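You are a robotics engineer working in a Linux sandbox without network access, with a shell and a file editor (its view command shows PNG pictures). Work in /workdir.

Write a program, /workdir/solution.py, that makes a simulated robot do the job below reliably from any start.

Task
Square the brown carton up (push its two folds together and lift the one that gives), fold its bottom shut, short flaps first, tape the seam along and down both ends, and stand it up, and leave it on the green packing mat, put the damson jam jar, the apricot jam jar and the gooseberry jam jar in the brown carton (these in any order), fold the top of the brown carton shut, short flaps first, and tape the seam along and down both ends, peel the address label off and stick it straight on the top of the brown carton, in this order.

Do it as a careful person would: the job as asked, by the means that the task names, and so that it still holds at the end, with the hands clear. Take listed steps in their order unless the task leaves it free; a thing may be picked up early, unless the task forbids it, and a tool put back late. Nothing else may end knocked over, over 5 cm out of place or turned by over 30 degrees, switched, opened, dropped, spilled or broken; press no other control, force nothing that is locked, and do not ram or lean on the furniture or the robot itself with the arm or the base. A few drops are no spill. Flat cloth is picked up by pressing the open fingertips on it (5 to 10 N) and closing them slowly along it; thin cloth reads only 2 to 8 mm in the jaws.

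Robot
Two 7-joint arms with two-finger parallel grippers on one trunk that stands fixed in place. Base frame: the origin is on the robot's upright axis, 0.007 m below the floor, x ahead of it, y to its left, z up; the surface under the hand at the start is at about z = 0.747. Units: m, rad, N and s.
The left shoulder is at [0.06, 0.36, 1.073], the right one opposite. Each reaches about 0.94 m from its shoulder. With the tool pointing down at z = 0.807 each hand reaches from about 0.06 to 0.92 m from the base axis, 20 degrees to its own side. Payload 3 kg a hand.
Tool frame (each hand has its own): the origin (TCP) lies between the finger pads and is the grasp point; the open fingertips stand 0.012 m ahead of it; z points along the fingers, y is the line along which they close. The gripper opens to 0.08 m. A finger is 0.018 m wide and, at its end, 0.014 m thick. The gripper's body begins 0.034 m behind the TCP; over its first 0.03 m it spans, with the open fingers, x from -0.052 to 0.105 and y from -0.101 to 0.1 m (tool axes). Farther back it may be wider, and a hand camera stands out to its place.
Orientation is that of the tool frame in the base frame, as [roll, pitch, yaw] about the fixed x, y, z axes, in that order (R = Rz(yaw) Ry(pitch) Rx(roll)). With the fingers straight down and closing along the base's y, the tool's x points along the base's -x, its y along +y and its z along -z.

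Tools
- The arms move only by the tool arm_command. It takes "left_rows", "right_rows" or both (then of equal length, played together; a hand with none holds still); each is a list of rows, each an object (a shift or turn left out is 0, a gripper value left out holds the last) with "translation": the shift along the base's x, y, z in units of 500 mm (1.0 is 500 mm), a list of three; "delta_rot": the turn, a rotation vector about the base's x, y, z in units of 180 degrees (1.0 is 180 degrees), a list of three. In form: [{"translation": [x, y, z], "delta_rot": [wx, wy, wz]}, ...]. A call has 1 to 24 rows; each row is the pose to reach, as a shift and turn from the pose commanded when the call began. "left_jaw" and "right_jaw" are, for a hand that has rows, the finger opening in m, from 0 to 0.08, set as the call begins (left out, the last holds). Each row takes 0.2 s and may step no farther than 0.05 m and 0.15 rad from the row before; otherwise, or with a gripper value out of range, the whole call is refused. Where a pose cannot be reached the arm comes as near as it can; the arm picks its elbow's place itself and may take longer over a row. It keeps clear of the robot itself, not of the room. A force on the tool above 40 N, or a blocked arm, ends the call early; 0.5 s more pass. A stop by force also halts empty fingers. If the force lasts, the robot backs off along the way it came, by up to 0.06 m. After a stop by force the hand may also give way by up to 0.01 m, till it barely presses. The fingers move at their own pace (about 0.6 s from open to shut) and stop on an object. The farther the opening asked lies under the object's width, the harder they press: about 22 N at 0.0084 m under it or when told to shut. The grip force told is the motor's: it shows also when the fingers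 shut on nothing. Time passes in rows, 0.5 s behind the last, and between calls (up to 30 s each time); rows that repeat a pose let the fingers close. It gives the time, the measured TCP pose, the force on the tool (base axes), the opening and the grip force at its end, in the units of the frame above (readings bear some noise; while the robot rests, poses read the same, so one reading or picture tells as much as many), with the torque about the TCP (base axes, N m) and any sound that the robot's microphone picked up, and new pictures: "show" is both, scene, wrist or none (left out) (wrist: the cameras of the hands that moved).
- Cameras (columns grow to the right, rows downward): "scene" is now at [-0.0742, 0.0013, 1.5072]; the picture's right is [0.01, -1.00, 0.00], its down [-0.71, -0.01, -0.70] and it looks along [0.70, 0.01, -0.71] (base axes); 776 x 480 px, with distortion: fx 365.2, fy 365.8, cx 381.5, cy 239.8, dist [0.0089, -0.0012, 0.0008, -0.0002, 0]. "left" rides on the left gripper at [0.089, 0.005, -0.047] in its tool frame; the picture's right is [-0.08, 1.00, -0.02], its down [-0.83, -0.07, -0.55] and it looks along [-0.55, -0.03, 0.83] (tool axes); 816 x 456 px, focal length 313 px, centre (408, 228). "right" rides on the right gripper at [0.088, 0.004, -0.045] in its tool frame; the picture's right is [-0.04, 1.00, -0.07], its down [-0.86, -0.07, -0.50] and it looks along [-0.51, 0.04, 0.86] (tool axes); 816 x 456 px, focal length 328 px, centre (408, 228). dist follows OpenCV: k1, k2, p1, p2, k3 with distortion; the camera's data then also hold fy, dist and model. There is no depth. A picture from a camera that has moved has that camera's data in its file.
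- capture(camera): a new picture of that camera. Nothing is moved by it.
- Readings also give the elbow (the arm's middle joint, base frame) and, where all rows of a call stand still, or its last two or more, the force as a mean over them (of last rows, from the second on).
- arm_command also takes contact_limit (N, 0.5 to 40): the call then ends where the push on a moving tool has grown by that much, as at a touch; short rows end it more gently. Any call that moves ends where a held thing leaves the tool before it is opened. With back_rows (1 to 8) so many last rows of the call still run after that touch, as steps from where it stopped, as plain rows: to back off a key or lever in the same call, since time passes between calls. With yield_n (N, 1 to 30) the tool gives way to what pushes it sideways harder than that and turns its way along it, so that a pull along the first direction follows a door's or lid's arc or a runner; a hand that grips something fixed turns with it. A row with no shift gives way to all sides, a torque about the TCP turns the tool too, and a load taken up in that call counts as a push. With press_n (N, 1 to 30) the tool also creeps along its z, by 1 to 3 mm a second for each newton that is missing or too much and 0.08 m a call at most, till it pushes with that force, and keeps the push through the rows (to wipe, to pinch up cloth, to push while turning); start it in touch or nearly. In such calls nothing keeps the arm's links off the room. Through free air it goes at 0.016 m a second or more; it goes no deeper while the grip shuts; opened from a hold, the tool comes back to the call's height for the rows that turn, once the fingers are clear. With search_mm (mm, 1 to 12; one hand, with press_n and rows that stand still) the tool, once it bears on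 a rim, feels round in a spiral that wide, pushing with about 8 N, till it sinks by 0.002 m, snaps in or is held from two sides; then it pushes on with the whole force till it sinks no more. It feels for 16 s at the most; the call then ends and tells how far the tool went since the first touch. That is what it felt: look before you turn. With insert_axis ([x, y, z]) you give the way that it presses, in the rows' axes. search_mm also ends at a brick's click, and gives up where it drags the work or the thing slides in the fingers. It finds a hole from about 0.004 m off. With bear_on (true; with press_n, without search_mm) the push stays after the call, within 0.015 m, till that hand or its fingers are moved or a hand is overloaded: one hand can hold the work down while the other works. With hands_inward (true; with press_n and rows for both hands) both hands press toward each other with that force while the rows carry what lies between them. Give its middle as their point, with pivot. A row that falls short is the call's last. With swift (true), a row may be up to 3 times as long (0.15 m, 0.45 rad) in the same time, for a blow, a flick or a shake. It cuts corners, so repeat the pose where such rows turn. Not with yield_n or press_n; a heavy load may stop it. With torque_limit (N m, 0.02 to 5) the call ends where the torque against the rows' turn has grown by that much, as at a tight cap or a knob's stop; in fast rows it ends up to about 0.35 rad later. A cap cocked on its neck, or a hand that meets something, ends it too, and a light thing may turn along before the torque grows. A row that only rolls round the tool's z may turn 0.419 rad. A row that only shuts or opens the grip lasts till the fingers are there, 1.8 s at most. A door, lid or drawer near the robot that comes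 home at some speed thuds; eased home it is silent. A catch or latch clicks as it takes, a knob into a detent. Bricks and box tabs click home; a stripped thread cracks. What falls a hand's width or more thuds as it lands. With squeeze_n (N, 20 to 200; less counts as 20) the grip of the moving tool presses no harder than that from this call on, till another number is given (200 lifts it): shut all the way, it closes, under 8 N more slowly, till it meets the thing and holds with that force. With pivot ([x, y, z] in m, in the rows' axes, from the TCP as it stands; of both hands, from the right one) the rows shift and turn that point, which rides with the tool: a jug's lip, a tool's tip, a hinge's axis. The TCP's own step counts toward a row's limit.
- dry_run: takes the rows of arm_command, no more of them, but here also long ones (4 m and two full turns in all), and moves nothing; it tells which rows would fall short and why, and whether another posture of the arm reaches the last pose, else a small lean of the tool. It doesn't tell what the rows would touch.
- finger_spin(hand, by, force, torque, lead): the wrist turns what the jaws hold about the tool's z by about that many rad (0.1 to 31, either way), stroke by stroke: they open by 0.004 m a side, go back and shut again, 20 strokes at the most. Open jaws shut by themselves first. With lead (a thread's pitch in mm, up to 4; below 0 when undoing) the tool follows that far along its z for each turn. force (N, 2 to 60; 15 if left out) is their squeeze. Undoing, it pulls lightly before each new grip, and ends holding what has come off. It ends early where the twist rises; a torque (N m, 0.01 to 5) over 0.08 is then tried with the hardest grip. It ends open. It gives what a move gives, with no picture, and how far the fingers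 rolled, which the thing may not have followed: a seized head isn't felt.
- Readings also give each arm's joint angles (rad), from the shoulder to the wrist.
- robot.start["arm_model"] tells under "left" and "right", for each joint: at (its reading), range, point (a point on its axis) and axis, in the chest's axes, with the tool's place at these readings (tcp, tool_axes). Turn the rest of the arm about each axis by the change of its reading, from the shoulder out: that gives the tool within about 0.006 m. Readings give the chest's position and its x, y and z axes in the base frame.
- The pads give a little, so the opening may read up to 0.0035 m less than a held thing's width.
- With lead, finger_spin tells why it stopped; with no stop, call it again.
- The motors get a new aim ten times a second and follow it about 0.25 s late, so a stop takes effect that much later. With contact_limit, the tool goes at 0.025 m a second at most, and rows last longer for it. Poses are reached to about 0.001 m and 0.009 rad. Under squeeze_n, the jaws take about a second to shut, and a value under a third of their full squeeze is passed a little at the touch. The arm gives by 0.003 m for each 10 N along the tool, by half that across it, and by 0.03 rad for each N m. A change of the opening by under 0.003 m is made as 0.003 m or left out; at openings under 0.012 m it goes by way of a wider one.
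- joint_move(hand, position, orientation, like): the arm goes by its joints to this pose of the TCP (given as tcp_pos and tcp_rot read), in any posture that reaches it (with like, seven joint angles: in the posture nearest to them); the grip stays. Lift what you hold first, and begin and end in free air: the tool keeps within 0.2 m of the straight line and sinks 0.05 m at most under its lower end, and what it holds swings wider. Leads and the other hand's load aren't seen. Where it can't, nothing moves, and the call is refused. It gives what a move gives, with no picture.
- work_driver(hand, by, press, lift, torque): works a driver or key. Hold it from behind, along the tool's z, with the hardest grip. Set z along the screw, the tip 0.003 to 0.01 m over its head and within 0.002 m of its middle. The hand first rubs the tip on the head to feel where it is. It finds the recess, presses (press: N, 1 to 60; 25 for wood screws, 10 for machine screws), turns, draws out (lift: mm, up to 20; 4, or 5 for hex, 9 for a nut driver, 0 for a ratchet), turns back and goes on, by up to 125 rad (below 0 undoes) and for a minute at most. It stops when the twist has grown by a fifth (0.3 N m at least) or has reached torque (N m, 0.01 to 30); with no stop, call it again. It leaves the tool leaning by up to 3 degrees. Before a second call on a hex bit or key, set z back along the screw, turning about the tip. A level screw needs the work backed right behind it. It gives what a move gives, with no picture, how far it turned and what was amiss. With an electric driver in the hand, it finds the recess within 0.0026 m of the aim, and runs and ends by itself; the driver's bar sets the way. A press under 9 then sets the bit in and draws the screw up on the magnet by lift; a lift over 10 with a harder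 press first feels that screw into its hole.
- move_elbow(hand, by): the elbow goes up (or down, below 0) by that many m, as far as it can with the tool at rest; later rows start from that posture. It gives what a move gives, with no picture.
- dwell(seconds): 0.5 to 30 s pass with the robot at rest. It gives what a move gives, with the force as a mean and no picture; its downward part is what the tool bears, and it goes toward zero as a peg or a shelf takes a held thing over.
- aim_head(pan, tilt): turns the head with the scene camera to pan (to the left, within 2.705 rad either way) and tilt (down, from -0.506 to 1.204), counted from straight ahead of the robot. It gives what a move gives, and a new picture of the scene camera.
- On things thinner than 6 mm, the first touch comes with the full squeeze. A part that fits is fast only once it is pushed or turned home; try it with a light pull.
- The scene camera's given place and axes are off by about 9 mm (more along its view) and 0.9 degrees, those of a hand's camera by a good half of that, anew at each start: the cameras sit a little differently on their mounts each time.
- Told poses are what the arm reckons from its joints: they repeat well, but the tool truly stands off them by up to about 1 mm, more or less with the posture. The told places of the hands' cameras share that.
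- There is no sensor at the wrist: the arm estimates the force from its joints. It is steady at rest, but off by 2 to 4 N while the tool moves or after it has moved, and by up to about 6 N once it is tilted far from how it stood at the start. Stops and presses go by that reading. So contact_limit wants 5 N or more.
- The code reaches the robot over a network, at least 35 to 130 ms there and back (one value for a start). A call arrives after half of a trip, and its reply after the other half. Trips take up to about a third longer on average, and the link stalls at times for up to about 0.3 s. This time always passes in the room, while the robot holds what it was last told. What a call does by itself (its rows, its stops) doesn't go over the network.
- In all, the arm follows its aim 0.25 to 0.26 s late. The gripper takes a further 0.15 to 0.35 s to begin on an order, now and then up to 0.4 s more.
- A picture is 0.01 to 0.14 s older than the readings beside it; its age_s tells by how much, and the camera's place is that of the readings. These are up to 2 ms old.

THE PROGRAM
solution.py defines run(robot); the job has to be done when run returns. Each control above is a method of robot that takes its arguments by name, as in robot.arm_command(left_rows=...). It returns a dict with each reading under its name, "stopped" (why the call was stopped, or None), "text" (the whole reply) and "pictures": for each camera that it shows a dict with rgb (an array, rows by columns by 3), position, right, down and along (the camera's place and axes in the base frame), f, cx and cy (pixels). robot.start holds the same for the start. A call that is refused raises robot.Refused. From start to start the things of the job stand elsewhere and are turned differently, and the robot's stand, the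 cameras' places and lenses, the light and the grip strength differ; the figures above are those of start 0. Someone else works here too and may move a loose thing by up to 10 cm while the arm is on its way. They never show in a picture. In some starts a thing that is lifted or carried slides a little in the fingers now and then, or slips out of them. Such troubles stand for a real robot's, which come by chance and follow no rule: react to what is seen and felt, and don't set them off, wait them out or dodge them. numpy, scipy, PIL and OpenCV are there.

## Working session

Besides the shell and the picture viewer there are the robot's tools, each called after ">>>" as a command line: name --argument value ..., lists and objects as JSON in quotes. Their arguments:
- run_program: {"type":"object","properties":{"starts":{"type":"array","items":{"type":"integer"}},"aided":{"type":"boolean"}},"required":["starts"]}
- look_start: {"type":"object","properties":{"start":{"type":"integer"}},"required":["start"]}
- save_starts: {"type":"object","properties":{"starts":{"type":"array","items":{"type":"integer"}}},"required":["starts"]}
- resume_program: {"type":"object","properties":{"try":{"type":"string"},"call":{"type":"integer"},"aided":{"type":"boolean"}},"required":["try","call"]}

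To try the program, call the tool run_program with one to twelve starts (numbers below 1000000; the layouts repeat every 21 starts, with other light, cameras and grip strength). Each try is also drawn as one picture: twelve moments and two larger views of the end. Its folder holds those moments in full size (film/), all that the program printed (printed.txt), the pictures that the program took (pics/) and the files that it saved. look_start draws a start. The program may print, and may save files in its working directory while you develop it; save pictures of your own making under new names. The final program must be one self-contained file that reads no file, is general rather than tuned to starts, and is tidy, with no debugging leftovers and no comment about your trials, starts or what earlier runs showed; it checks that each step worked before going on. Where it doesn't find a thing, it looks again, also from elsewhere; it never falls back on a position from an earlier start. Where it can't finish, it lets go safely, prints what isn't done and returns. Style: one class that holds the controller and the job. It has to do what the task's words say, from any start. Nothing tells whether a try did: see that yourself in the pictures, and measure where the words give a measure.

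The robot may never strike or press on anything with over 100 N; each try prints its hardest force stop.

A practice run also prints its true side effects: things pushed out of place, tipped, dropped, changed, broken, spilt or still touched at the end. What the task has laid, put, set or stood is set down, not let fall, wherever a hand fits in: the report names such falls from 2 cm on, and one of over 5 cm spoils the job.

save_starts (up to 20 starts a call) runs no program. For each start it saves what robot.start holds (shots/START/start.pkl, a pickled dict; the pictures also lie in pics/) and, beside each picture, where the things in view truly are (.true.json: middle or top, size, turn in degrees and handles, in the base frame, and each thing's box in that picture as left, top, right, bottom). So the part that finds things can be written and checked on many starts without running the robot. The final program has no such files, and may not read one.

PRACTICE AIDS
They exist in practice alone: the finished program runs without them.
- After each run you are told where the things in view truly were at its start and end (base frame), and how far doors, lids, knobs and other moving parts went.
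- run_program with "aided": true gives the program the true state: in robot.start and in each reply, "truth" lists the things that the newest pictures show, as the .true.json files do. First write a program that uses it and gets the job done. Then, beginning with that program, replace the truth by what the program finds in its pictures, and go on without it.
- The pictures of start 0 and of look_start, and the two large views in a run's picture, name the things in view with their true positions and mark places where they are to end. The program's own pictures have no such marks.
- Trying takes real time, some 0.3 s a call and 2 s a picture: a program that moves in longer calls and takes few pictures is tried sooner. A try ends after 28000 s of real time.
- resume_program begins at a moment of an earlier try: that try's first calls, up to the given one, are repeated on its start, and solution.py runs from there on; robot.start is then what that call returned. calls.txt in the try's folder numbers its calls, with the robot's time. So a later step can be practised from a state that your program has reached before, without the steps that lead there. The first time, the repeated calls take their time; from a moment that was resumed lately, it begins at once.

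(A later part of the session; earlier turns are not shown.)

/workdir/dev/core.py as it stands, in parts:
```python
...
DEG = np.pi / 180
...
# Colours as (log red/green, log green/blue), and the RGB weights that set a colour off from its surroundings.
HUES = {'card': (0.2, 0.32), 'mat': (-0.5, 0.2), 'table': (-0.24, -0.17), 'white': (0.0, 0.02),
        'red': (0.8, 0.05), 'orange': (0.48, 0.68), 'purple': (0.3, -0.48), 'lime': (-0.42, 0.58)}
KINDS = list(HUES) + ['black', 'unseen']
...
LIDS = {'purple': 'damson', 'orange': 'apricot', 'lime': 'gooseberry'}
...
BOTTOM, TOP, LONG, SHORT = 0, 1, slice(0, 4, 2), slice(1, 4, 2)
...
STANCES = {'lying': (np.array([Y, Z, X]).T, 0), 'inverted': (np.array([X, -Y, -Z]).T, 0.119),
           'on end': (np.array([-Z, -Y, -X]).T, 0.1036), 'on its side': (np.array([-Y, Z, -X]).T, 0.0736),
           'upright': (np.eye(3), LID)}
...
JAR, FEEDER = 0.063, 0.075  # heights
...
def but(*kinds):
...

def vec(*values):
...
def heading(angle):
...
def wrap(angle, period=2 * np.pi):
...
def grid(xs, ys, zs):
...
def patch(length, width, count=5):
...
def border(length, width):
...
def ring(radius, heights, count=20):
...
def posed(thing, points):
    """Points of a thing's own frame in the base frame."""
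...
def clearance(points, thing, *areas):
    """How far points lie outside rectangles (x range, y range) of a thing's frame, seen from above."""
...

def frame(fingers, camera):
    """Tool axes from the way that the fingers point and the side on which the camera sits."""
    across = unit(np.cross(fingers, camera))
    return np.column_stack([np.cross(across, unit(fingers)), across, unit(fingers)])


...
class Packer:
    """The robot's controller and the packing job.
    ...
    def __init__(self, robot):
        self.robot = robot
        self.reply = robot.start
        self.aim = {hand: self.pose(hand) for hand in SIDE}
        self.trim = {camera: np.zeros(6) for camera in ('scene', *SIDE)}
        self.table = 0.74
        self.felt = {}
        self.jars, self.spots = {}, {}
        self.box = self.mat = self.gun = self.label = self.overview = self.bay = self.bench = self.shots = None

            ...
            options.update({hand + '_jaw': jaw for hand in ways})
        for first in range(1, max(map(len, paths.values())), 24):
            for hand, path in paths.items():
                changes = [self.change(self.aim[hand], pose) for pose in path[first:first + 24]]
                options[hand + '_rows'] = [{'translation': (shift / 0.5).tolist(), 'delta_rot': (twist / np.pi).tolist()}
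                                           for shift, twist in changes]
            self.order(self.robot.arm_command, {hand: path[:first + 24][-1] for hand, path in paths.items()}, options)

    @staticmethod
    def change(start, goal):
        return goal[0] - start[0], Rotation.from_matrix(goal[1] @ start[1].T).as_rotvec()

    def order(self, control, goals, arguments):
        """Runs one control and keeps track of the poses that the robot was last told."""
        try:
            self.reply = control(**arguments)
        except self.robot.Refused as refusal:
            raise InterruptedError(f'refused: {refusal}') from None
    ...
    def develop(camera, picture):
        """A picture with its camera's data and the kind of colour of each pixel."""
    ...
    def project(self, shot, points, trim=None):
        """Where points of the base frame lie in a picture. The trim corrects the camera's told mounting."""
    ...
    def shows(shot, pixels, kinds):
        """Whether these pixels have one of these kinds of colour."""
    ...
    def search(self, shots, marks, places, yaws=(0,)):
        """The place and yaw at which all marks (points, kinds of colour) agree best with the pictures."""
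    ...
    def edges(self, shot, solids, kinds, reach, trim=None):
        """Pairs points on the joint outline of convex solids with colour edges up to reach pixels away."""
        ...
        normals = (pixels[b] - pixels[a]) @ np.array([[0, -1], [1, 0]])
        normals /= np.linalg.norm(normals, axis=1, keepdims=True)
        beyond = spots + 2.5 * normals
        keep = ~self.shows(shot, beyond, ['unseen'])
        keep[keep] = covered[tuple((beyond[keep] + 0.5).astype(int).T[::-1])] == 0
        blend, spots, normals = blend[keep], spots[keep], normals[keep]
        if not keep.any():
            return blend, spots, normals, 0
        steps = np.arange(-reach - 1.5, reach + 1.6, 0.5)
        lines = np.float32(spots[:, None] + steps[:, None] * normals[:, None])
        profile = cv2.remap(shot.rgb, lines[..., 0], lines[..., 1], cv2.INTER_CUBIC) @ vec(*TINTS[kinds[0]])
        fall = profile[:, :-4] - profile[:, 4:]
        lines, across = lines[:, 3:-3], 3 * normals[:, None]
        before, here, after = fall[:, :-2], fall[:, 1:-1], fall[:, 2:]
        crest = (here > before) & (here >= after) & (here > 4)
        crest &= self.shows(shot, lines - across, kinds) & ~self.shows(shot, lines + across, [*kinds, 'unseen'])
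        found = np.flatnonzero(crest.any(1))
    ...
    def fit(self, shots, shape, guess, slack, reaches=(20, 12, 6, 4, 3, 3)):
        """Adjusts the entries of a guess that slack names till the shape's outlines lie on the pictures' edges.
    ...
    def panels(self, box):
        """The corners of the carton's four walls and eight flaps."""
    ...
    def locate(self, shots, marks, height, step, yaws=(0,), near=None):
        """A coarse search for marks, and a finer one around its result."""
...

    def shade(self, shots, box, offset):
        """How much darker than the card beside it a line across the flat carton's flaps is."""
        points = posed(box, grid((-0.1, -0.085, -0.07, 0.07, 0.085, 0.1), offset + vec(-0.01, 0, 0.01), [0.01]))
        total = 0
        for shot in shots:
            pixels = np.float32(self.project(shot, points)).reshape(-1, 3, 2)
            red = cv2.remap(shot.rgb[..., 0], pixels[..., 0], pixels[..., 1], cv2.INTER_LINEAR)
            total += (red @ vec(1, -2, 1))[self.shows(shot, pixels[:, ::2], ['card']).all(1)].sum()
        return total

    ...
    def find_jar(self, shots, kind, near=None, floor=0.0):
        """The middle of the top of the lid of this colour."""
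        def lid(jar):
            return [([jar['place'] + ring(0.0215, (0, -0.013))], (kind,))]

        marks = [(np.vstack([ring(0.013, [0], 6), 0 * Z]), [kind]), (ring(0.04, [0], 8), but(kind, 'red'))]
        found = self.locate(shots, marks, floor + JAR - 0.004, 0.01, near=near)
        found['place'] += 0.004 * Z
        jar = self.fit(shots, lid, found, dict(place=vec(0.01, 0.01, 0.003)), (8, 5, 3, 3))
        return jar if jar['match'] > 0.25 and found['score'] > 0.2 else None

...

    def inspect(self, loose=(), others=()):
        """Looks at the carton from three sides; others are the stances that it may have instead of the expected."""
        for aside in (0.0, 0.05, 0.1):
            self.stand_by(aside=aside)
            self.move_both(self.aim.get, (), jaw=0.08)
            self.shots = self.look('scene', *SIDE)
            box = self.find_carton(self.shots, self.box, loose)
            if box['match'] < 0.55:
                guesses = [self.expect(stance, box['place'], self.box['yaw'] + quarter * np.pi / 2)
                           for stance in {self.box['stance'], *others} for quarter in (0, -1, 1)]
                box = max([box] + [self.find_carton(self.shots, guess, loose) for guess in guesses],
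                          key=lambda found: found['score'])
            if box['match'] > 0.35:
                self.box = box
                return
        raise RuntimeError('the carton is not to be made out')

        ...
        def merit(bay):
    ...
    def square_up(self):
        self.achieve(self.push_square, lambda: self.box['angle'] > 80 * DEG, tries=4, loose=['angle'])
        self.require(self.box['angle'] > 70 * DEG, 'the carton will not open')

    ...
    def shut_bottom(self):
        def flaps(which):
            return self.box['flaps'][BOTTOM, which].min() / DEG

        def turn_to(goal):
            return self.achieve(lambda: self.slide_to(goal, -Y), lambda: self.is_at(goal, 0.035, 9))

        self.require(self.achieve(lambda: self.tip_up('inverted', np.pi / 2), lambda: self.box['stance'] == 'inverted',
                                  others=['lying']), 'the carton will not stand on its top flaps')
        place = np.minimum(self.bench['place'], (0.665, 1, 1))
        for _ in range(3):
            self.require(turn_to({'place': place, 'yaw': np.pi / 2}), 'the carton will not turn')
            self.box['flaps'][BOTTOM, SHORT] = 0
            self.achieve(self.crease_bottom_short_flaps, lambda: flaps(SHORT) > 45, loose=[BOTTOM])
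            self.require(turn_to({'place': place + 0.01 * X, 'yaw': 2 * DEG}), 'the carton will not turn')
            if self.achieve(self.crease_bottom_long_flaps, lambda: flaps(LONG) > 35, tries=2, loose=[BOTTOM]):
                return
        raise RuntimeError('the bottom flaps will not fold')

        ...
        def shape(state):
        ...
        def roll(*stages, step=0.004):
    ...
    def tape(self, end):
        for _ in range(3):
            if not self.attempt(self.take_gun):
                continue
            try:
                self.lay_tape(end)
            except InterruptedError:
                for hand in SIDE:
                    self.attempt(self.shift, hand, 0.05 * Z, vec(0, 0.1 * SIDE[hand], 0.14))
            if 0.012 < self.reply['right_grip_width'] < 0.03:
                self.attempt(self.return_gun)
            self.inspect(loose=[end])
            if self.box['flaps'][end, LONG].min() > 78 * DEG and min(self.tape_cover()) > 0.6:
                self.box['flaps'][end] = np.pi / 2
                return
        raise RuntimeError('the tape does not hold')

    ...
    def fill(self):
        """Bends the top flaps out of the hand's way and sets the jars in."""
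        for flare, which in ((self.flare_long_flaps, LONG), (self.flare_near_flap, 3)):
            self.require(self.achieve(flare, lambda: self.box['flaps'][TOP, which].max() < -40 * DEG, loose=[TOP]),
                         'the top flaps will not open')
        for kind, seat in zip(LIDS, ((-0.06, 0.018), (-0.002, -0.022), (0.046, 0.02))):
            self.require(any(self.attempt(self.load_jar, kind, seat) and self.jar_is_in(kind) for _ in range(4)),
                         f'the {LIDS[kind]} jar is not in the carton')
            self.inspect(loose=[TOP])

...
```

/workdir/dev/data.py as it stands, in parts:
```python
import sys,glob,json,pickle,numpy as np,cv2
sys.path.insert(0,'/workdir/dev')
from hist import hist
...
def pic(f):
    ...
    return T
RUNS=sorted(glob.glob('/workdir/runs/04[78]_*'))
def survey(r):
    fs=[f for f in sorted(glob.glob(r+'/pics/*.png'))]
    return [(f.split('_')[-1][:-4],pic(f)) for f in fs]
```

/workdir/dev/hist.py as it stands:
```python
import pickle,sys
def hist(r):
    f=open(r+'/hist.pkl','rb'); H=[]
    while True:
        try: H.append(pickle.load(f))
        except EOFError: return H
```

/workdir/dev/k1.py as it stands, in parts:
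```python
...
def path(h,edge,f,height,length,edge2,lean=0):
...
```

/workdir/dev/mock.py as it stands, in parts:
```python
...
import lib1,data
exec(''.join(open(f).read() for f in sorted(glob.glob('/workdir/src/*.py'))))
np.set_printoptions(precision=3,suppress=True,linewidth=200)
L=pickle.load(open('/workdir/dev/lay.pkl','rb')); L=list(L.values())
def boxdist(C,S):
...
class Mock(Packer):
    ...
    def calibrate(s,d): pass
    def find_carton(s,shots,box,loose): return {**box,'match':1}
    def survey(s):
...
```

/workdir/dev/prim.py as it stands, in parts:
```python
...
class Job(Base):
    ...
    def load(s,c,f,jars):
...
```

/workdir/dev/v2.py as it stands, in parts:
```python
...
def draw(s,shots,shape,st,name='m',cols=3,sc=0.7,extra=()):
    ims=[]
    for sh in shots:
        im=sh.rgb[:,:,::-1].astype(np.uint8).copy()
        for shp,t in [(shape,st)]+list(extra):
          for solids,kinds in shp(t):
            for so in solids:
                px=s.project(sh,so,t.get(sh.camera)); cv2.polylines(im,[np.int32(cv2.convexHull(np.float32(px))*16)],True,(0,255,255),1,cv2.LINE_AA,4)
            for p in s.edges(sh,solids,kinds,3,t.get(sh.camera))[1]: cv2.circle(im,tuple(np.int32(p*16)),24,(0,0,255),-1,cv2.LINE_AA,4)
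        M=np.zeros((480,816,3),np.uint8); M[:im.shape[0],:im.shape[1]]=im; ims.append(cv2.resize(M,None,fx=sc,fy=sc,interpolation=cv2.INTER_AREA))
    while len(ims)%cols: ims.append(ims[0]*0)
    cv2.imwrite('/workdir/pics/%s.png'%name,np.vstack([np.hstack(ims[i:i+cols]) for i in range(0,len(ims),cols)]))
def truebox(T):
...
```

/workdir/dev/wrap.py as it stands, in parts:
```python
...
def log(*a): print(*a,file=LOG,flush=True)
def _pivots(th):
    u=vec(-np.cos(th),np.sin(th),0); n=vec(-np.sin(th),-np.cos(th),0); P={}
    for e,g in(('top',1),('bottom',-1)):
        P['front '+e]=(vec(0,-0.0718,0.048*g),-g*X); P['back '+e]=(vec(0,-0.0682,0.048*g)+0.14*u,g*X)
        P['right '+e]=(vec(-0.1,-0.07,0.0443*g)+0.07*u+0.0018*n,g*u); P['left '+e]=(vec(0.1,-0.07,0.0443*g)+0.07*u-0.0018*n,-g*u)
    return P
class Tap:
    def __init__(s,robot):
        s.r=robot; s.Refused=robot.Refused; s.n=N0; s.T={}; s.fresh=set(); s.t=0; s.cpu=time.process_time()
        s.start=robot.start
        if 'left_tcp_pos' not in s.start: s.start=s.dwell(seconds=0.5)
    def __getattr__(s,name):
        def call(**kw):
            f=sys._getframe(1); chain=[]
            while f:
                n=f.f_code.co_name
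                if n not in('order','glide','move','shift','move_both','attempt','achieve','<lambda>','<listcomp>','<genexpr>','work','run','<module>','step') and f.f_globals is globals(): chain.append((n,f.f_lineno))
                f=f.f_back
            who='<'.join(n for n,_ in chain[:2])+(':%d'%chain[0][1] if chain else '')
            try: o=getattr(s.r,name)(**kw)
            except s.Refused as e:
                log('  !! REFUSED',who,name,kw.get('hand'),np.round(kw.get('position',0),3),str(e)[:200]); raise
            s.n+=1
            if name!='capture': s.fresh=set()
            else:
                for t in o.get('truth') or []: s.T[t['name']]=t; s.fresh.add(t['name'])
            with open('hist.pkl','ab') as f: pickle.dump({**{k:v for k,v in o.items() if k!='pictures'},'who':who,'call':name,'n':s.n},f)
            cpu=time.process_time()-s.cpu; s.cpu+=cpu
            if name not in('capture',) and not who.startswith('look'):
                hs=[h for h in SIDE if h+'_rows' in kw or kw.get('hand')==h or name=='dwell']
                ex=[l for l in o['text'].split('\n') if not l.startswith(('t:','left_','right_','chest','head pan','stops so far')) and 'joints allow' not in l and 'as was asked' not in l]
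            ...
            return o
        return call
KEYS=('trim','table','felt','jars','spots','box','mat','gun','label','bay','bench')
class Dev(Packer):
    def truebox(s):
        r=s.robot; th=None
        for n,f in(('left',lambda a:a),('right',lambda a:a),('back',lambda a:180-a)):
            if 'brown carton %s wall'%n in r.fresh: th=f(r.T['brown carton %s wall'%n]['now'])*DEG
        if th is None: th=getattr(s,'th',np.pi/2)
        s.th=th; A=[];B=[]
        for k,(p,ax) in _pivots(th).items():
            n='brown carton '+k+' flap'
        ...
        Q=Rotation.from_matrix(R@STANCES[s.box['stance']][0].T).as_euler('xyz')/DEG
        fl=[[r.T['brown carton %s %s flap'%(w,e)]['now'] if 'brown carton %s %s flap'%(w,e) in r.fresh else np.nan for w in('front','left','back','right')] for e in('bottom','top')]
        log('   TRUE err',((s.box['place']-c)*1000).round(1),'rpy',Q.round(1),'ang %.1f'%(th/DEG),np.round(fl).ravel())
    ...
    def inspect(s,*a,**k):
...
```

```bash
cd /workdir && cat > dev/ld.py <<'EOF'
"""from ld import *: R=Run('049_start8'); R.looks = [(n, who, files, truth)], R.job(n) = Packer with the state before call n, R.shots(look), R.true(look,box)"""
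import sys,os,glob,pickle,time,numpy as np,cv2
sys.path.insert(0,'/workdir/dev')
import data
from hist import hist
exec(''.join(open(f).read() for f in sorted(glob.glob('/workdir/src/*.py'))))
_w=open('/workdir/dev/wrap.py').read(); exec(_w[_w.index('def _pivots'):_w.index('class Tap')])
np.set_printoptions(precision=3,suppress=True,linewidth=200)
class Run:
    def __init__(s,r):
        s.d=r if r.startswith('/') else '/workdir/runs/'+r; s.name=os.path.basename(s.d); s.H=hist(s.d); s.looks=[]
        fs=iter(sorted([f for f in glob.glob(s.d+'/pics/*.png') if '/000_' not in f],key=lambda f:int(os.path.basename(f).split('_')[0]))); new=True; last=None
        for o in s.H:
            if o['call']!='capture': new=True; last=o; continue
            if new: s.looks.append(SimpleNamespace(who=o['who'].split(':')[0].split('<')[-1],files=[],T={},reply=last)); new=False
            L=s.looks[-1]; L.n=o['n']; L.files.append(next(fs)); L.T.update({t['name']:t for t in o.get('truth') or []})
        s.states=sorted(int(f.split('_')[-1][:-4]) for f in glob.glob(s.d+'/state_*.pkl'))
    def look(s,n): return [L for L in s.looks if L.n>=n][0]
    def job(s,n):
        J=Packer.__new__(Packer); J.__dict__.update(pickle.load(open(s.d+'/state_%d.pkl'%max(k for k in s.states if k<=n),'rb'))); return J
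    def shots(s,L): return [Packer.develop(f.split('_')[-1][:-4],data.pic(f)) for f in L.files]
    def true(s,L,J):
        T=L.T; th=np.pi/2; A=[];B=[]
        for n,f in(('left',lambda a:a),('right',lambda a:a),('back',lambda a:180-a)):
            if 'brown carton %s wall'%n in T: th=f(T['brown carton %s wall'%n]['now'])*DEG
        for k,(p,ax) in _pivots(th).items():
            t=T.get('brown carton '+k+' flap')
            if t:
                for e in(-0.05,0.05): A.append(p+e*ax); B.append(vec(*t['pivot'])+e*vec(*t['axis']))
        if len(A)<6: return None
        A=np.array(A);B=np.array(B); R=Rotation.align_vectors(B-B.mean(0),A-A.mean(0))[0].as_matrix(); o=B.mean(0)-R@A.mean(0)
        st=max(STANCES,key=lambda k:(R@STANCES[k][0].T)[2,2]+0.01*(k==J.box['stance']))
        c=o+R@(vec(0,-0.0736,0) if st=='lying' else vec(-0.07*np.cos(th),0.07*np.sin(th)-0.07,0))
        fl=[[T.get('brown carton %s %s flap'%(w,e),{}).get('now',np.nan) for w in('front','left','back','right')] for e in('bottom','top')]
        return dict(stance=st,place=c,yaw=Rotation.from_matrix(R@STANCES[st][0].T).as_euler('xyz')[2],angle=th,flaps=np.array(fl)*DEG)
def overlay(J,shots,solids,out='m',scale=0.8,cols=2,zoom=None):
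    ims=[]
    for sh in shots:
        im=cv2.resize(np.uint8(sh.rgb[...,::-1].clip(0,255)),None,fx=2,fy=2,interpolation=cv2.INTER_CUBIC)
        for S in solids:
            cv2.polylines(im,[cv2.convexHull(np.int32((J.project(sh,S)+.25)*2))],True,(255,0,255),1)
        if zoom is not None:
            c=J.project(sh,zoom[0])*2; im=cv2.getRectSubPix(im,(2*zoom[1],2*zoom[2]),tuple(map(float,c)))
        ims.append(cv2.resize(im,None,fx=scale/2,fy=scale/2,interpolation=cv2.INTER_AREA))
    return tile(ims,cols,out)
def tile(ims,cols,out='m'):
    if out is None: return ims
    h=max(i.shape[0] for i in ims); w=max(i.shape[1] for i in ims); M=np.zeros(((len(ims)+cols-1)//cols*h,cols*w,3),np.uint8)
    for k,i in enumerate(ims): M[k//cols*h:k//cols*h+i.shape[0],k%cols*w:k%cols*w+i.shape[1]]=i
    cv2.imwrite('/workdir/pics/%s.png'%out,M)
EOF
python3 - <<'EOF'
import sys; sys.path.insert(0,'/workdir/dev')
from ld import *
ims=[]
for r,n,k in(('049_start0',22,'orange'),('049_start8',22,'orange'),('049_start20',22,'purple'),('049_start8',60,'purple')):
    R=Run(r); L=R.look(n); J=R.job(n); sh=R.shots(L); t=[t for a,t in L.T.items() if LIDS[k] in a][0]
    p=vec(*t['centre'])+0.0315*Z
    ims+=overlay(J,sh[:1],[p+ring(0.0215,(0,-0.013))],None,0.9)
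tile(ims,2)
EOF
```

```text
(no output)
```

View /workdir/pics/m.png

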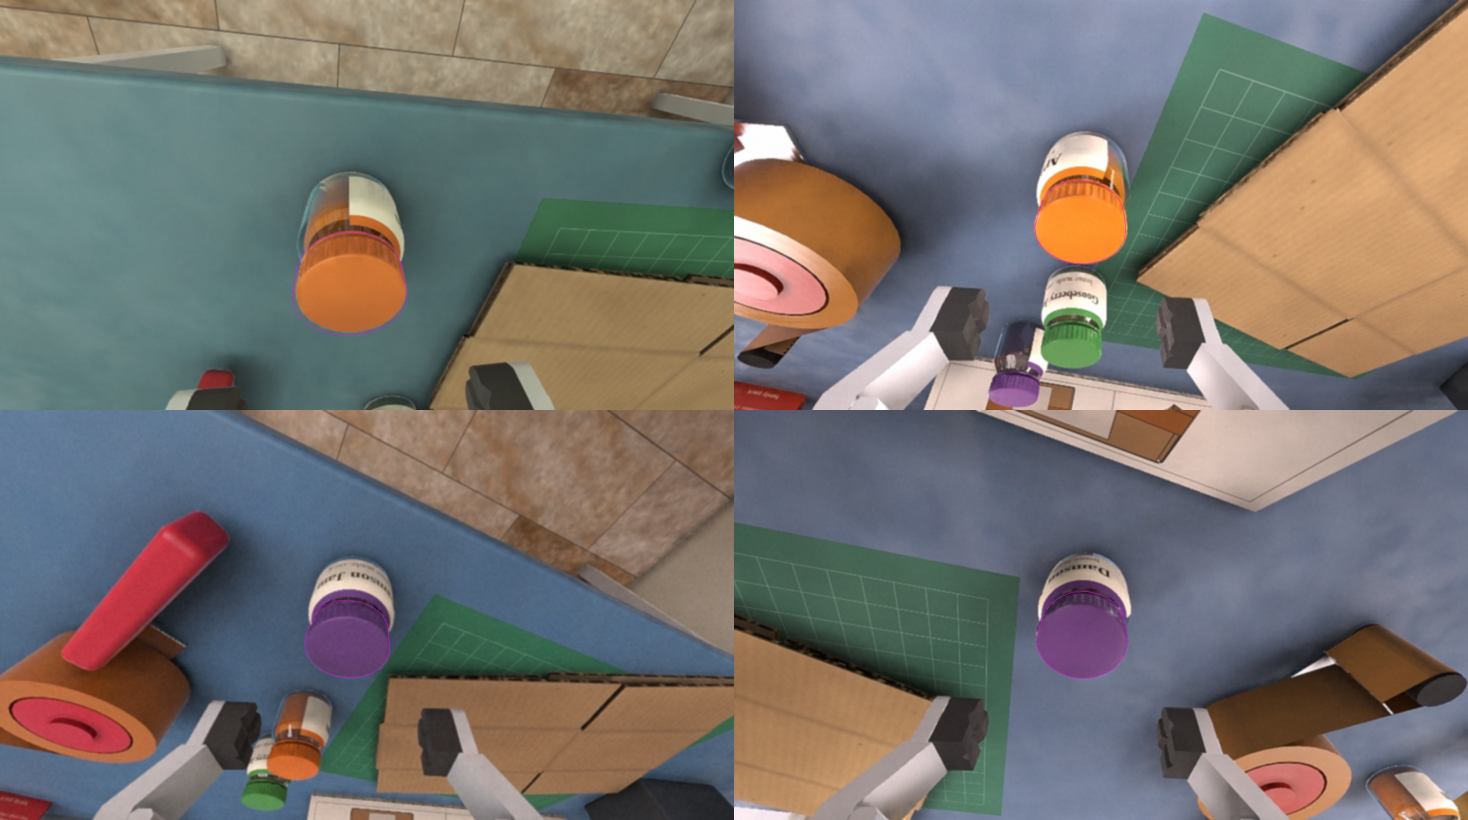

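```bash
cd /workdir && python3 - <<'EOF'
import sys; sys.path.insert(0,'/workdir/dev')
from ld import *
ims=[]
for r,n in(('049_start8',199),('049_start8',217),('049_start8',285),('049_start20',154)):
    R=Run(r); L=R.look(n); J=R.job(n); sh=R.shots(L)
    a=overlay(J,sh[:1],[],None,1.5,zoom=(J.box['place'],200,200))+overlay(J,sh[1:],[],None,0.7)
    ims.append(np.hstack([i[:300] for i in a]))
tile(ims,1)
EOF
```

```text
(no output)
```

View /workdir/pics/m.png

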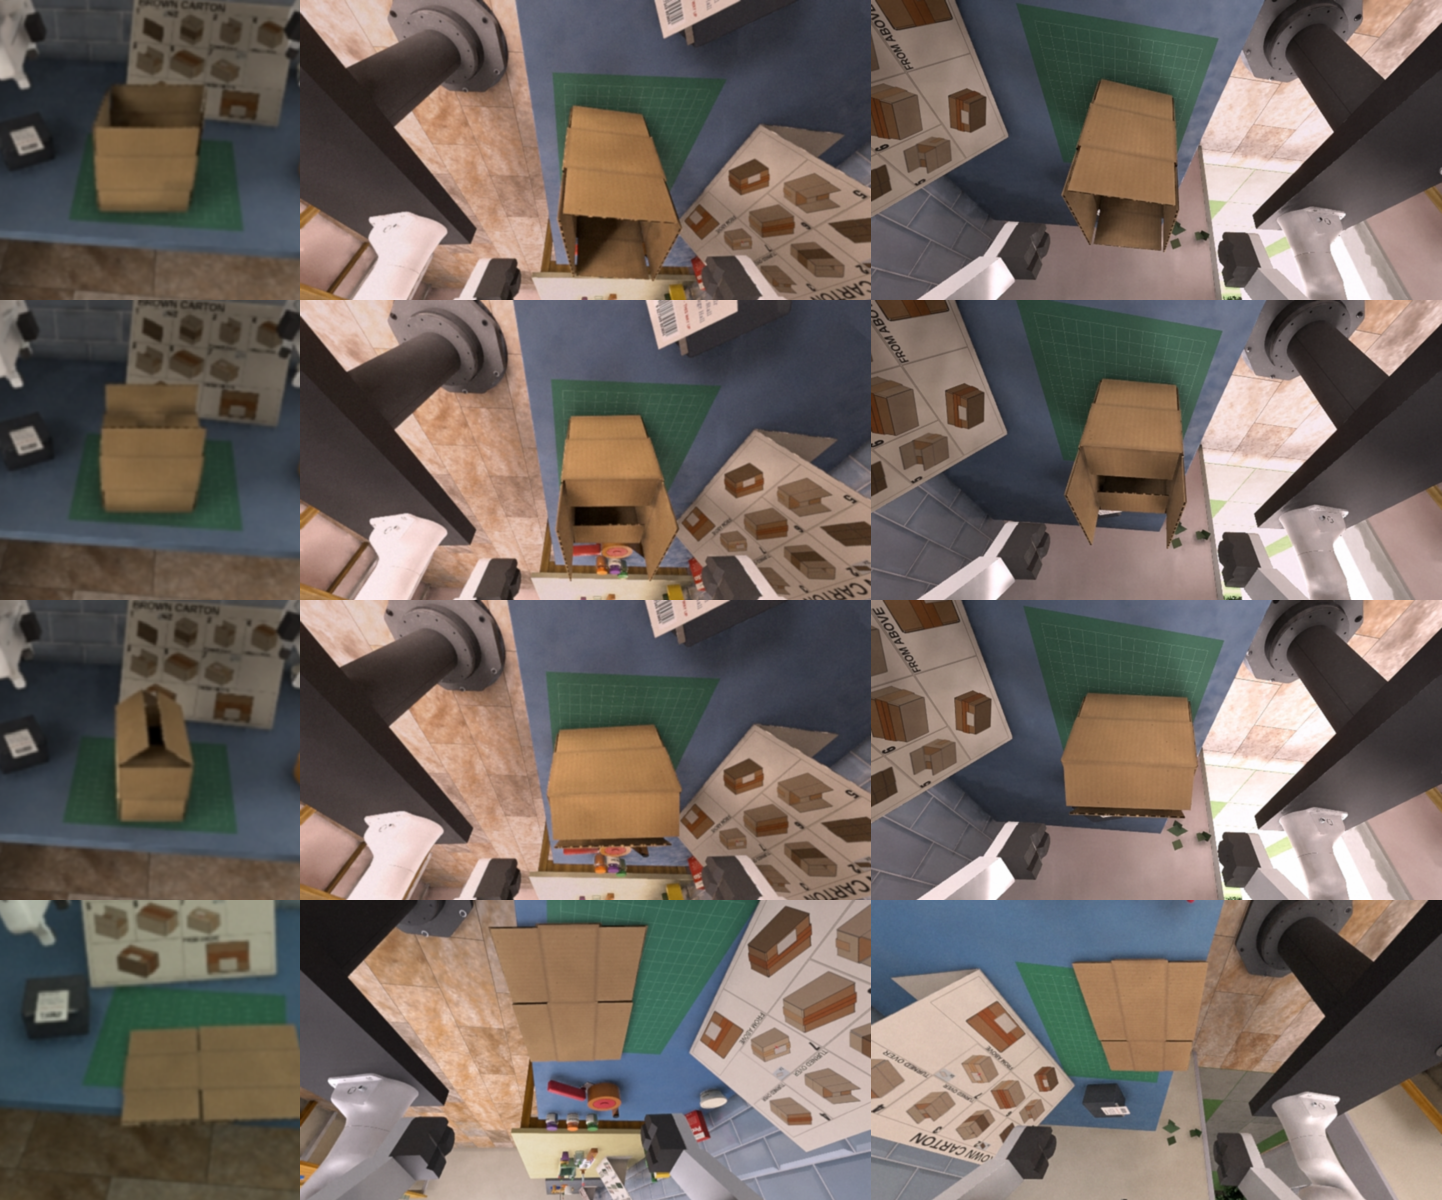

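```bash
cd /workdir && grep -E "jars" runs/049_start8/log.txt | cut -c1-300; python3 - <<'EOF'
import sys; sys.path.insert(0,'/workdir/dev')
from ld import *
np.set_printoptions(precision=2)
def chroma(J,sh,P):
    px=J.project(sh,P); ok=J.shows(sh,px,but())
    if ok.sum()<3: return vec(np.nan,np.nan,np.nan)
    u,v=(px[ok]+.5).astype(int).T; l=np.log(sh.rgb[v,u]+4); return np.r_[np.median(l[:,:2]-l[:,1:],0),np.median(sh.rgb[v,u].max(1))/255]
for r in('049_start8','049_start0','049_start20'):
    R=Run(r); J=R.job(18)
    for L in R.looks[:4]:
        for sh in R.shots(L):
            if sh.camera=='left': continue
            print(r[4:],L.n,sh.camera[0],'card',chroma(J,sh,posed(J.box,patch(.2,.25,9)+vec(0,-.07,.01))),'mat',chroma(J,sh,posed(J.mat,border(.28,.36))),'table',chroma(J,sh,posed(J.mat,patch(.3,.25,9)+vec(0,-.5,0))),*[chroma(J,sh,j['place']+ring(.01,[0]))[:2] for j in J.jars.values()])
EOF
```

```text
    jars [array([ 0.83 , -0.315,  0.797]), array([ 0.628, -0.287,  0.795]), array([ 0.746, -0.276,  0.796])] spots [array([ 0.713, -0.644,  0.733]), array([ 0.653, -0.649,  0.733]), array([ 0.739, -0.696,  0.733])]
start8 6 s card [0.24 0.39 0.48] mat [-0.34  0.22  0.27] table [-0.09 -0.1   0.48] [ 0.43 -0.47] [0.6  1.18] [-0.46  0.59]
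start8 6 r card [0.29 0.35 0.58] mat [-0.37  0.2   0.36] table [-0.05 -0.16  0.57] [ 0.5  -0.58] [0.67 1.2 ] [-0.45  0.58]
start8 10 r card [0.27 0.34 0.78] mat [-0.36  0.19  0.48] table [ 0.   -0.02  0.66] [ 0.47 -0.54] [0.47 0.94] [-0.43  0.56]
start8 14 r card [0.28 0.35 0.7 ] mat [-0.32  0.2   0.4 ] table [-0.04 -0.15  0.68] [nan nan] [0.59 1.01] [-0.45  0.57]
start8 18 r card [0.29 0.35 0.59] mat [-0.36  0.2   0.37] table [nan nan nan] [nan nan] [nan nan] [nan nan]
start0 6 s card [0.25 0.35 0.54] mat [-0.21  0.27  0.37] table [-0.2  -0.07  0.45] [ 0.39 -0.48] [0.58 0.81] [-0.44  0.58]
start0 6 r card [0.19 0.37 0.62] mat [-0.51  0.36  0.47] table [-0.26  0.    0.51] [ 0.34 -0.46] [0.52 0.75] [-0.48  0.69]
start0 10 r card [0.2  0.37 0.61] mat [-0.5   0.36  0.46] table [-0.24  0.01  0.52] [ 0.33 -0.45] [0.47 0.6 ] [-0.49  0.68]
start0 14 r card [0.2  0.36 0.63] mat [-0.45  0.36  0.48] table [-0.2   0.01  0.6 ] [ 0.29 -0.4 ] [0.39 0.42] [-0.44  0.62]
start0 18 r card [0.2  0.37 0.65] mat [-0.46  0.36  0.49] table [nan nan nan] [ 0.24 -0.3 ] [nan nan] [nan nan]
start20 6 s card [0.18 0.37 0.45] mat [-0.6   0.29  0.33] table [-0.3  -0.15  0.43] [ 0.32 -0.45] [0.53 0.88] [-0.53  0.6 ]
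start20 6 r card [0.3  0.32 0.53] mat [-0.37  0.27  0.36] table [-0.24 -0.22  0.5 ] [ 0.47 -0.61] [0.7  0.91] [-0.47  0.65]
start20 10 r card [0.3  0.33 0.54] mat [-0.54  0.28  0.38] table [-0.22 -0.2   0.55] [ 0.48 -0.61] [0.7  0.91] [-0.49  0.66]
start20 14 r card [0.29 0.32 0.59] mat [-0.53  0.27  0.41] table [-0.15 -0.17  0.62] [ 0.34 -0.41] [0.67 0.73] [-0.48  0.66]
start20 18 r card [0.29 0.33 0.58] mat [-0.52  0.26  0.39] table [nan nan nan] [ 0.39 -0.5 ] [0.7  0.95] [-0.48  0.67]
```

```bash
cd /workdir && python3 - <<'EOF'
import sys; sys.path.insert(0,'/workdir/dev')
from ld import *
np.set_printoptions(precision=2)
Ls=list(pickle.load(open('/workdir/dev/lay.pkl','rb')).values())
def chroma(J,sh,P):
    px=J.project(sh,P); ok=J.shows(sh,px,but())
    if ok.mean()<0.5: return vec(np.nan,np.nan)
    u,v=(px[ok]+.5).astype(int).T; l=np.log(sh.rgb[v,u]+4); return np.median(l[:,:2]-l[:,1:],0)
S={}
for i,d in enumerate(Ls):
    J=Packer.__new__(Packer); J.trim=d['trim']
    for c,p in data.survey([r for r in data.RUNS if r.endswith('start%d'%(42+i))][0])[3:8]:
        sh=J.develop(c,p); card=chroma(J,sh,posed(d['box'],patch(.2,.25,9)+vec(0,-.07,.01)))
        P=dict(mat=posed(d['mat'],border(.28,.36)),table=posed(d['mat'],patch(.3,.25,9)+vec(0,-.5,0)),white=posed(d['label'],border(.075,.047)),red=posed(d['gun'],grid(np.linspace(-0.175,-0.075,5),[-0.027],[0.04])),core=posed(d['gun'],ring(.025,[.054])),roll=posed(d['gun'],ring(.046,[.054])),black=posed(d['label'],grid((0.06,.08),(-.04,0,.04),[0])))
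        P.update({k:j['place']+ring(.01,[0]) for k,j in zip(LIDS,d['jars'])})
        S.setdefault('card',[]).append(np.r_[card,card])
        for k,v in P.items(): c=chroma(J,sh,v); S.setdefault(k,[]).append(np.r_[c,c-card+(.24,.34)])
for k,v in S.items(): q=np.nanpercentile(v,(2,50,98),axis=0).T; print(k,'raw',q[0],q[1],'bal',q[2],q[3])
EOF
```

```text
card raw [0.13 0.2  0.31] [0.18 0.31 0.45] bal [0.13 0.2  0.31] [0.18 0.31 0.45]
mat raw [-0.73 -0.44  0.08] [0.08 0.23 0.35] bal [-0.68 -0.42  0.08] [0.09 0.25 0.39]
table raw [-0.33 -0.18  0.02] [-0.26 -0.14 -0.  ] bal [-0.3  -0.15  0.07] [-0.27 -0.11  0.01]
white raw [-0.06  0.    0.1 ] [-0.07  0.01  0.09] bal [-0.    0.05  0.08] [-0.03  0.04  0.14]
red raw [0.41 0.87 1.16] [-0.16  0.05  0.31] bal [0.52 0.93 1.18] [-0.1   0.06  0.36]
core raw [0.16 0.93 1.24] [-0.17  0.06  0.41] bal [0.25 0.99 1.24] [-0.09  0.07  0.46]
roll raw [-0.    0.38  0.51] [0.01 0.61 0.99] bal [0.08 0.42 0.51] [0.05 0.63 1.  ]
black raw [-0.14 -0.07  0.06] [-0.18 -0.07  0.01] bal [-0.08 -0.02  0.03] [-0.13 -0.05  0.05]
purple raw [0.12 0.36 0.52] [-0.73 -0.54 -0.22] bal [0.17 0.41 0.49] [-0.7  -0.52 -0.23]
orange raw [0.03 0.55 0.72] [0.   0.8  1.42] bal [0.08 0.59 0.68] [0.11 0.84 1.35]
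lime raw [-0.68 -0.48  0.  ] [0.   0.53 0.7 ] bal [-0.61 -0.45  0.06] [-0.01  0.56  0.74]
```

```bash
cd /workdir && cat > dev/ed.py <<'EOF'
import glob
def sub(old,new,count=1):
    hits=[f for f in glob.glob('/workdir/src/*.py') if old in open(f).read()]
    assert len(hits)==1 and (count==0 or open(hits[0]).read().count(old)==count),(hits,old[:80])
    s=open(hits[0]).read(); open(hits[0],'w').write(s.replace(old,new))
def fn(name,new):
    """replace the whole method `name` (with its decorator) by text"""
    import re
    for f in glob.glob('/workdir/src/*.py'):
        s=open(f).read(); m=re.search(r'(    @staticmethod\n)?    def %s\(.*?(?=\n    def |\n    @|\n    # ---|\n\ndef |\Z)'%name,s,re.S)
        if m: open(f,'w').write(s[:m.start()]+(new.strip('\n')+'\n' if new.strip() else '')+s[m.end()+(0 if new.strip() else 1):]); return
    raise KeyError(name)
EOF
python3 - <<'EOF'
import sys; sys.path.insert(0,'/workdir/dev')
from ed import *
sub("""HUES = {'card': (0.2, 0.32), 'mat': (-0.5, 0.2), 'table': (-0.24, -0.17), 'white': (0.0, 0.02),
        'red': (0.8, 0.05), 'orange': (0.48, 0.68), 'purple': (0.3, -0.48), 'lime': (-0.42, 0.58)}""",
"""HUES = {'card': (0.21, 0.32), 'mat': (-0.47, 0.22), 'table': (-0.19, -0.14), 'white': (0.02, 0.04),
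        'red': (0.8, 0.05), 'orange': (0.46, 0.68), 'purple': (0.32, -0.48), 'lime': (-0.45, 0.56)}""")
sub("""        self.table = 0.74
""","""        self.cast = {camera: np.zeros(2) for camera in self.trim}
        self.table = 0.74
""")
fn('develop','''
    def develop(self, camera, picture):
        axes = np.column_stack([picture[name] for name in ('right', 'down', 'along')])
        shot = SimpleNamespace(camera=camera, rgb=cv2.GaussianBlur(np.asarray(picture['rgb'], np.float32), (0, 0), 0.8),
                               place=vec(*picture['position']), axes=Rotation.from_matrix(axes).as_matrix(),
                               focal=vec(picture['f'], picture.get('fy', picture['f'])), dist=picture.get('dist'),
                               centre=vec(picture['cx'], picture['cy']) - 0.5)
        self.sort_colours(shot)
        return shot

    def sort_colours(self, shot):
        """Notes the hue and the kind of colour of each pixel."""
        shot.hue = -np.diff(np.log(shot.rgb + 4)) - np.float32(self.cast[shot.camera])
        shot.kind = np.int8(np.argmin([((shot.hue - np.float32(hue)) ** 2).sum(-1) for hue in HUES.values()], axis=0))
        light = shot.rgb.max(-1) / np.median(shot.rgb.max(-1))
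        for name, least in (('white', 0.8), ('table', 0.55)):
            shot.kind[(shot.kind == KINDS.index(name)) & (light < least)] = KINDS.index('black')
        shot.kind[[0, -1]] = shot.kind[:, [0, -1]] = KINDS.index('unseen')

    def balance(self, shots):
        """Learns each camera's colour cast from the flat carton."""
        points = self.panels(self.box).mean(1)
        for camera in self.cast:
            hues = [self.sample(shot, shot.hue, points) for shot in shots if shot.camera == camera]
            self.cast[camera] += np.nan_to_num(np.nanmedian(hues, (0, 1)) - HUES['card'])
        for shot in shots:
            self.sort_colours(shot)
''')
sub('''    @staticmethod
    def shows(''','''    def sample(self, shot, image, points):
        """What an image of this shot holds at points of the base frame; nan outside of it."""
        return pick(image, self.project(shot, points))

    @staticmethod
    def shows(''')
sub('''def frame(fingers''','''def pick(image, pixels):
    where = np.float32(pixels).reshape(len(pixels), -1, 2)
    values = cv2.remap(image, where, None, cv2.INTER_LINEAR, borderValue=(np.nan,) * 3)
    return values.reshape(pixels.shape[:-1] + image.shape[2:])


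def frame(fingers''')
fn('shade','''
    def shade(self, shots, box, offset):
        """How much darker than the card beside it a line across the flat carton's flaps is."""
        points = posed(box, grid((-0.1, -0.085, -0.07, 0.07, 0.085, 0.1), offset + vec(-0.01, 0, 0.01), [0.01]))
        return np.nansum([(self.sample(shot, shot.rgb, points)[:, 0].reshape(-1, 3) @ vec(1, -2, 1)).clip(-40, 40)
                          for shot in shots])
''')
fn('find_carton','''
    def card_map(self, shot):
        """How much each fourth pixel speaks for the carton; brown counts in full only in front of the table."""
        kind = shot.kind[::4, ::4]
        v, u = np.indices(kind.shape).reshape(2, -1)
        rays = np.column_stack([(4 * np.column_stack([u, v]) - shot.centre) / shot.focal, 1 + 0 * u]) @ shot.axes.T
        ground = shot.place + rays * (self.table - shot.place[2]) / np.minimum(rays[:, 2:], -0.01)
        on_table = clearance(ground, self.mat, ((-0.2, 0.15), (-0.35, 0.35))).reshape(kind.shape) < 0
        worth = vec(*[{'card': 1, 'orange': 1, 'mat': -2, 'table': -2}.get(name, -0.2) for name in KINDS])[kind]
        return np.minimum(worth, 0.1 + on_table) * (4 * np.linalg.norm(self.mat['place'] - shot.place) / shot.focal[0]) ** 2

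    def cover(self, shots, maps, box):
        solids, total = self.panels(box), 0
        for shot, worth in zip(shots, maps):
            mask = np.zeros(worth.shape, np.uint8)
            for corners in self.project(shot, solids):
                cv2.fillConvexPoly(mask, cv2.convexHull(np.int32(corners * 4)), 1, shift=4)
            total += worth[mask > 0].sum()
        return 3000 * total

    def rims(self, shots, end, box):
        """How well the pictures bear out the visible rims of the flaps at one end of the carton."""
        corners = self.panels(box).reshape(12, 2, 2, 2, 3).mean(2)
        origins = corners[:, 0, 0]
        sides = corners[:, (1, 0), (0, 1)] - origins[:, None]
        normals = np.cross(sides[:, 0], sides[:, 1])[:, None]
        to_panel = np.linalg.inv(np.hstack([sides, normals / np.linalg.norm(normals, axis=2, keepdims=True)]))
        stretches = np.linspace([(0, 0.3), (1, 0.3), (0.05, 1), (0.35, 1), (0.65, 1)],
                                [(0, 0.95), (1, 0.95), (0.35, 1), (0.65, 1), (0.95, 1)], 8, axis=1).reshape(-1, 2)
        points = (origins[:, None] + stretches @ sides)[1 + end::3].reshape(-1, 3)
        local, total = (points - origins[:, None]) @ to_panel, 0
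        for shot in shots:
            eye = (shot.place - origins[:, None]) @ to_panel
            crossing = local + (eye - local) * (local[..., 2:] / (local - eye + 1e-9)[..., 2:])
            hidden = ((local[..., 2] * np.sign(eye[..., 2]) < -0.003) & (abs(crossing[..., :2] - 0.5) < 0.52).all(2)).any(0)
            pixels = self.project(shot, points).reshape(-1, 8, 2)
            across = (pixels[:, -1] - pixels[:, 0]) @ np.array([[0, -1], [1, 0]])
            length = np.linalg.norm(across, axis=1) + 1e-9
            width = np.linspace(-1, 1, 7) * max(2, 0.004 * shot.focal[0] / np.linalg.norm(box['place'] - shot.place))
            strips = pixels[:, :, None] + width[:, None] * (across / length[:, None])[:, None, None]
            contrast = np.ptp(np.log(pick(shot.rgb, strips).mean(1) + 20), axis=1).max(1)
            weight = (1 - hidden.reshape(-1, 8).mean(1)) * np.minimum(length / 30, 1)
            total += np.nansum(weight * (np.tanh(contrast / 0.25) - 0.5))
        return total

    @staticmethod
    def tune(state, dials, merit):
        """Tries the notches of each dial (entry, notch, count to either side) in turn, and keeps the best."""
        for name, notch, count in dials:
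            trials = [{**state, name: state[name] + k * notch} for k in range(-count, count + 1)]
            merits = [merit(trial) - 0.5 * abs(k / count - 1) if trial['angle'] > 0 and abs(trial['flaps']).max() < 1.9
                      else -np.inf for k, trial in enumerate(trials)]
            state = trials[np.argmax(merits)]
        return state

    def find_carton(self, shots, box, loose=None):
        """Finds the carton from a guess: by the area that it covers, then by its edges.

        Loose names what else may be far from the guess: the 'angle' between its walls, or the flaps of BOTTOM or TOP.
        """
        cover = partial(self.cover, shots, [self.card_map(shot) for shot in shots])
        dials = [('place', 0.02 * X), ('place', 0.02 * Y), ('yaw', 0.12)] + [('angle', 0.3)] * (loose == 'angle')
        box = self.tune(box, [(name, size * notch, 5) for size in (1, 1, 0.4, 0.2) for name, notch in dials], cover)
        slack = dict(place=vec(0.01, 0.01, 0), yaw=0.1, angle=min(0.1, box['angle'] / 4), flaps=np.full((2, 4), 0.02))
        if loose in (BOTTOM, TOP):
            box = self.fit(shots, self.carton_shape, box, slack, (12, 8, 5))
            dials = [('flaps', 0.07 * one, 50) for one in np.eye(8).reshape(2, 4, 2, 4)[loose]]
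            box = self.tune(box, 2 * dials, partial(self.rims, shots, loose))
        box = self.fit(shots, self.carton_shape, box, slack, (12, 8, 5, 4, 3, 3))
        return {**box, 'score': cover(box) * box['match']}
''')
sub("""        steps = np.arange(-reach - 1.5""","""        reach = round(reach * max(1, 0.3 / np.linalg.norm(np.vstack(solids).mean(0) - shot.place)))
        steps = np.arange(-reach - 1.5""")
sub("""marks = [(np.vstack([ring(0.013, [0], 6), 0 * Z]), [kind]), (ring(0.04, [0], 8), but(kind, 'red'))]""",
"""marks = [(np.vstack([ring(0.016, [0], 8), 0 * Z]), [kind]), (ring(0.036, [0], 12), but(kind, 'red'))]""")
sub("""found = self.locate(shots, marks, floor + JAR - 0.004, 0.01, near=near)
        found['place'] += 0.004 * Z
""","""found = self.locate(shots, marks, floor + JAR, 0.01, near=near)
""")
sub("loose=[BOTTOM]","loose=BOTTOM",0); sub("loose=[TOP]","loose=TOP",0); sub("loose=[end]","loose=end"); sub("loose=['angle']","loose='angle'"); sub("def inspect(self, loose=(),","def inspect(self, loose=None,")
EOF
sed -i "s/KEYS=('trim',/KEYS=('trim','cast',/" dev/wrap.py
python3 - <<'EOF'
s=open('/workdir/dev/ld.py').read()
s=s.replace("'rb'))); return J","'rb')))\n        if not hasattr(J,'cast'):\n            if not hasattr(s,'cast'):\n                K=s.job(18) if n!=18 else J\n                if n==18: K.cast={c:np.zeros(2) for c in K.trim}; K.balance(sum([s.shots(L,K) for L in s.looks[:4]],[])); s.cast=K.cast\n            J.cast=s.cast\n        return J")
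s=s.replace("def shots(s,L): return [Packer.develop(","def shots(s,L,J=None): J=J or s.job(max(L.n,18)); return [J.develop(")
open('/workdir/dev/ld.py','w').write(s)
EOF
cat > dev/t_box.py <<'EOF'
"""t_box.py runs... : re-run find_carton on all inspect looks from perturbed guesses"""
from ld import *
rng=np.random.default_rng(0); big='-b' in sys.argv
for r in [a for a in sys.argv[1:] if a[0]!='-']:
  for d in sorted(glob.glob('/workdir/runs/'+r)):
    R=Run(d); seen=set()
    for L in R.looks:
        if L.who!='inspect': continue
        J=R.job(L.n); T=R.true(L,J)
        if T is None: continue
        fl=np.where(np.isnan(T['flaps']),np.roll(np.nan_to_num(T['flaps']),2,1),T['flaps']); key=(T['stance'],round(T['yaw'],1),round(T['angle'],1),tuple((fl/0.3).round().ravel()))
        if key in seen: continue
        seen.add(key); sh=R.shots(L,J); loose={'lying':'angle','inverted':0,'upright':1}.get(T['stance'])
        for mode in range(1+(loose in(0,1))):
            g={**T,'flaps':fl.copy(),'place':vec(*T['place'][:2],J.table+STANCES[T['stance']][1])+heading(rng.uniform(0,7))*(0.1 if big else 0.015),'yaw':T['yaw']+rng.choice((-1,1))*(0.3 if big else 0.06)}
            if mode: g['flaps'][loose]=np.where(fl[loose]>0.3,0,1.2)
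            t=time.time(); b=J.find_carton(sh,g,loose)
            print(R.name,L.n,T['stance'][:3],'e',((b['place']-T['place'])*1000).round(1)[:2],'yaw %.1f ang %.1f m %.2f sc %.0f'%(wrap(b['yaw']-T['yaw'])/DEG,(b['angle']-T['angle'])/DEG,b['match'],b['score']),*([(b['flaps'][loose]/DEG).round(),(fl[loose]/DEG).round()] if loose in(0,1) else []),'%.1fs'%(time.time()-t))
EOF
cd dev && python3 t_box.py 049_start8 049_start20
```

```text
049_start8 77 lyi e [ 0.1 -0.3] yaw -0.0 ang -0.1 m 0.89 sc 496 0.3s
049_start8 99 lyi e [ 0.7 -0.3] yaw -0.1 ang -0.2 m 0.81 sc 457 0.3s
049_start8 162 lyi e [ 0.7 -0.1] yaw -0.1 ang -0.0 m 0.91 sc 532 0.3s
049_start8 182 lyi e [ 1.  -0.3] yaw -0.3 ang 0.1 m 0.87 sc 542 0.3s
049_start8 199 inv e [ 0.2 -0.9] yaw 0.1 ang -0.4 m 0.75 sc 334 [ 0. -3.  1.  1.] [ 0.  0. -0. -0.] 1.1s
049_start8 199 inv e [ 0.2 -0.9] yaw 0.1 ang -0.4 m 0.75 sc 333 [ 0. -3.  1.  1.] [ 0.  0. -0. -0.] 1.1s
049_start8 217 inv e [ 0.1 -0.5] yaw 0.2 ang -0.4 m 0.75 sc 342 [ 0. 93.  0. 91.] [ 0. 93. -0. 91.] 1.1s
049_start8 217 inv e [ 0.1 -0.5] yaw 0.2 ang -0.3 m 0.75 sc 340 [ 0. 92.  1. 92.] [ 0. 93. -0. 91.] 1.1s
049_start8 269 inv e [ 0.4 -0.2] yaw -0.3 ang 0.3 m 0.68 sc 306 [-3. 93.  0.  6.] [ 0. 93. -0. 94.] 1.1s
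049_start8 269 inv e [ 0.4 -0.2] yaw -0.3 ang 0.3 m 0.68 sc 304 [-3. 94.  1.  6.] [ 0. 93. -0. 94.] 1.1s
049_start8 285 inv e [-0.1 -0.1] yaw -0.1 ang 0.3 m 0.82 sc 356 [53. 89. 53. 98.] [53. 93. 53. 94.] 1.0s
049_start8 285 inv e [-0.2 -0.1] yaw -0.1 ang 0.3 m 0.71 sc 299 [ 53.  88.  53. -20.] [53. 93. 53. 94.] 1.1s
049_start20 133 lyi e [ 0.8 -0.4] yaw -0.1 ang 0.0 m 0.83 sc 460 0.3s
049_start20 154 lyi e [ 0.5 -0.6] yaw -0.0 ang -0.0 m 0.71 sc 404 0.3s
```

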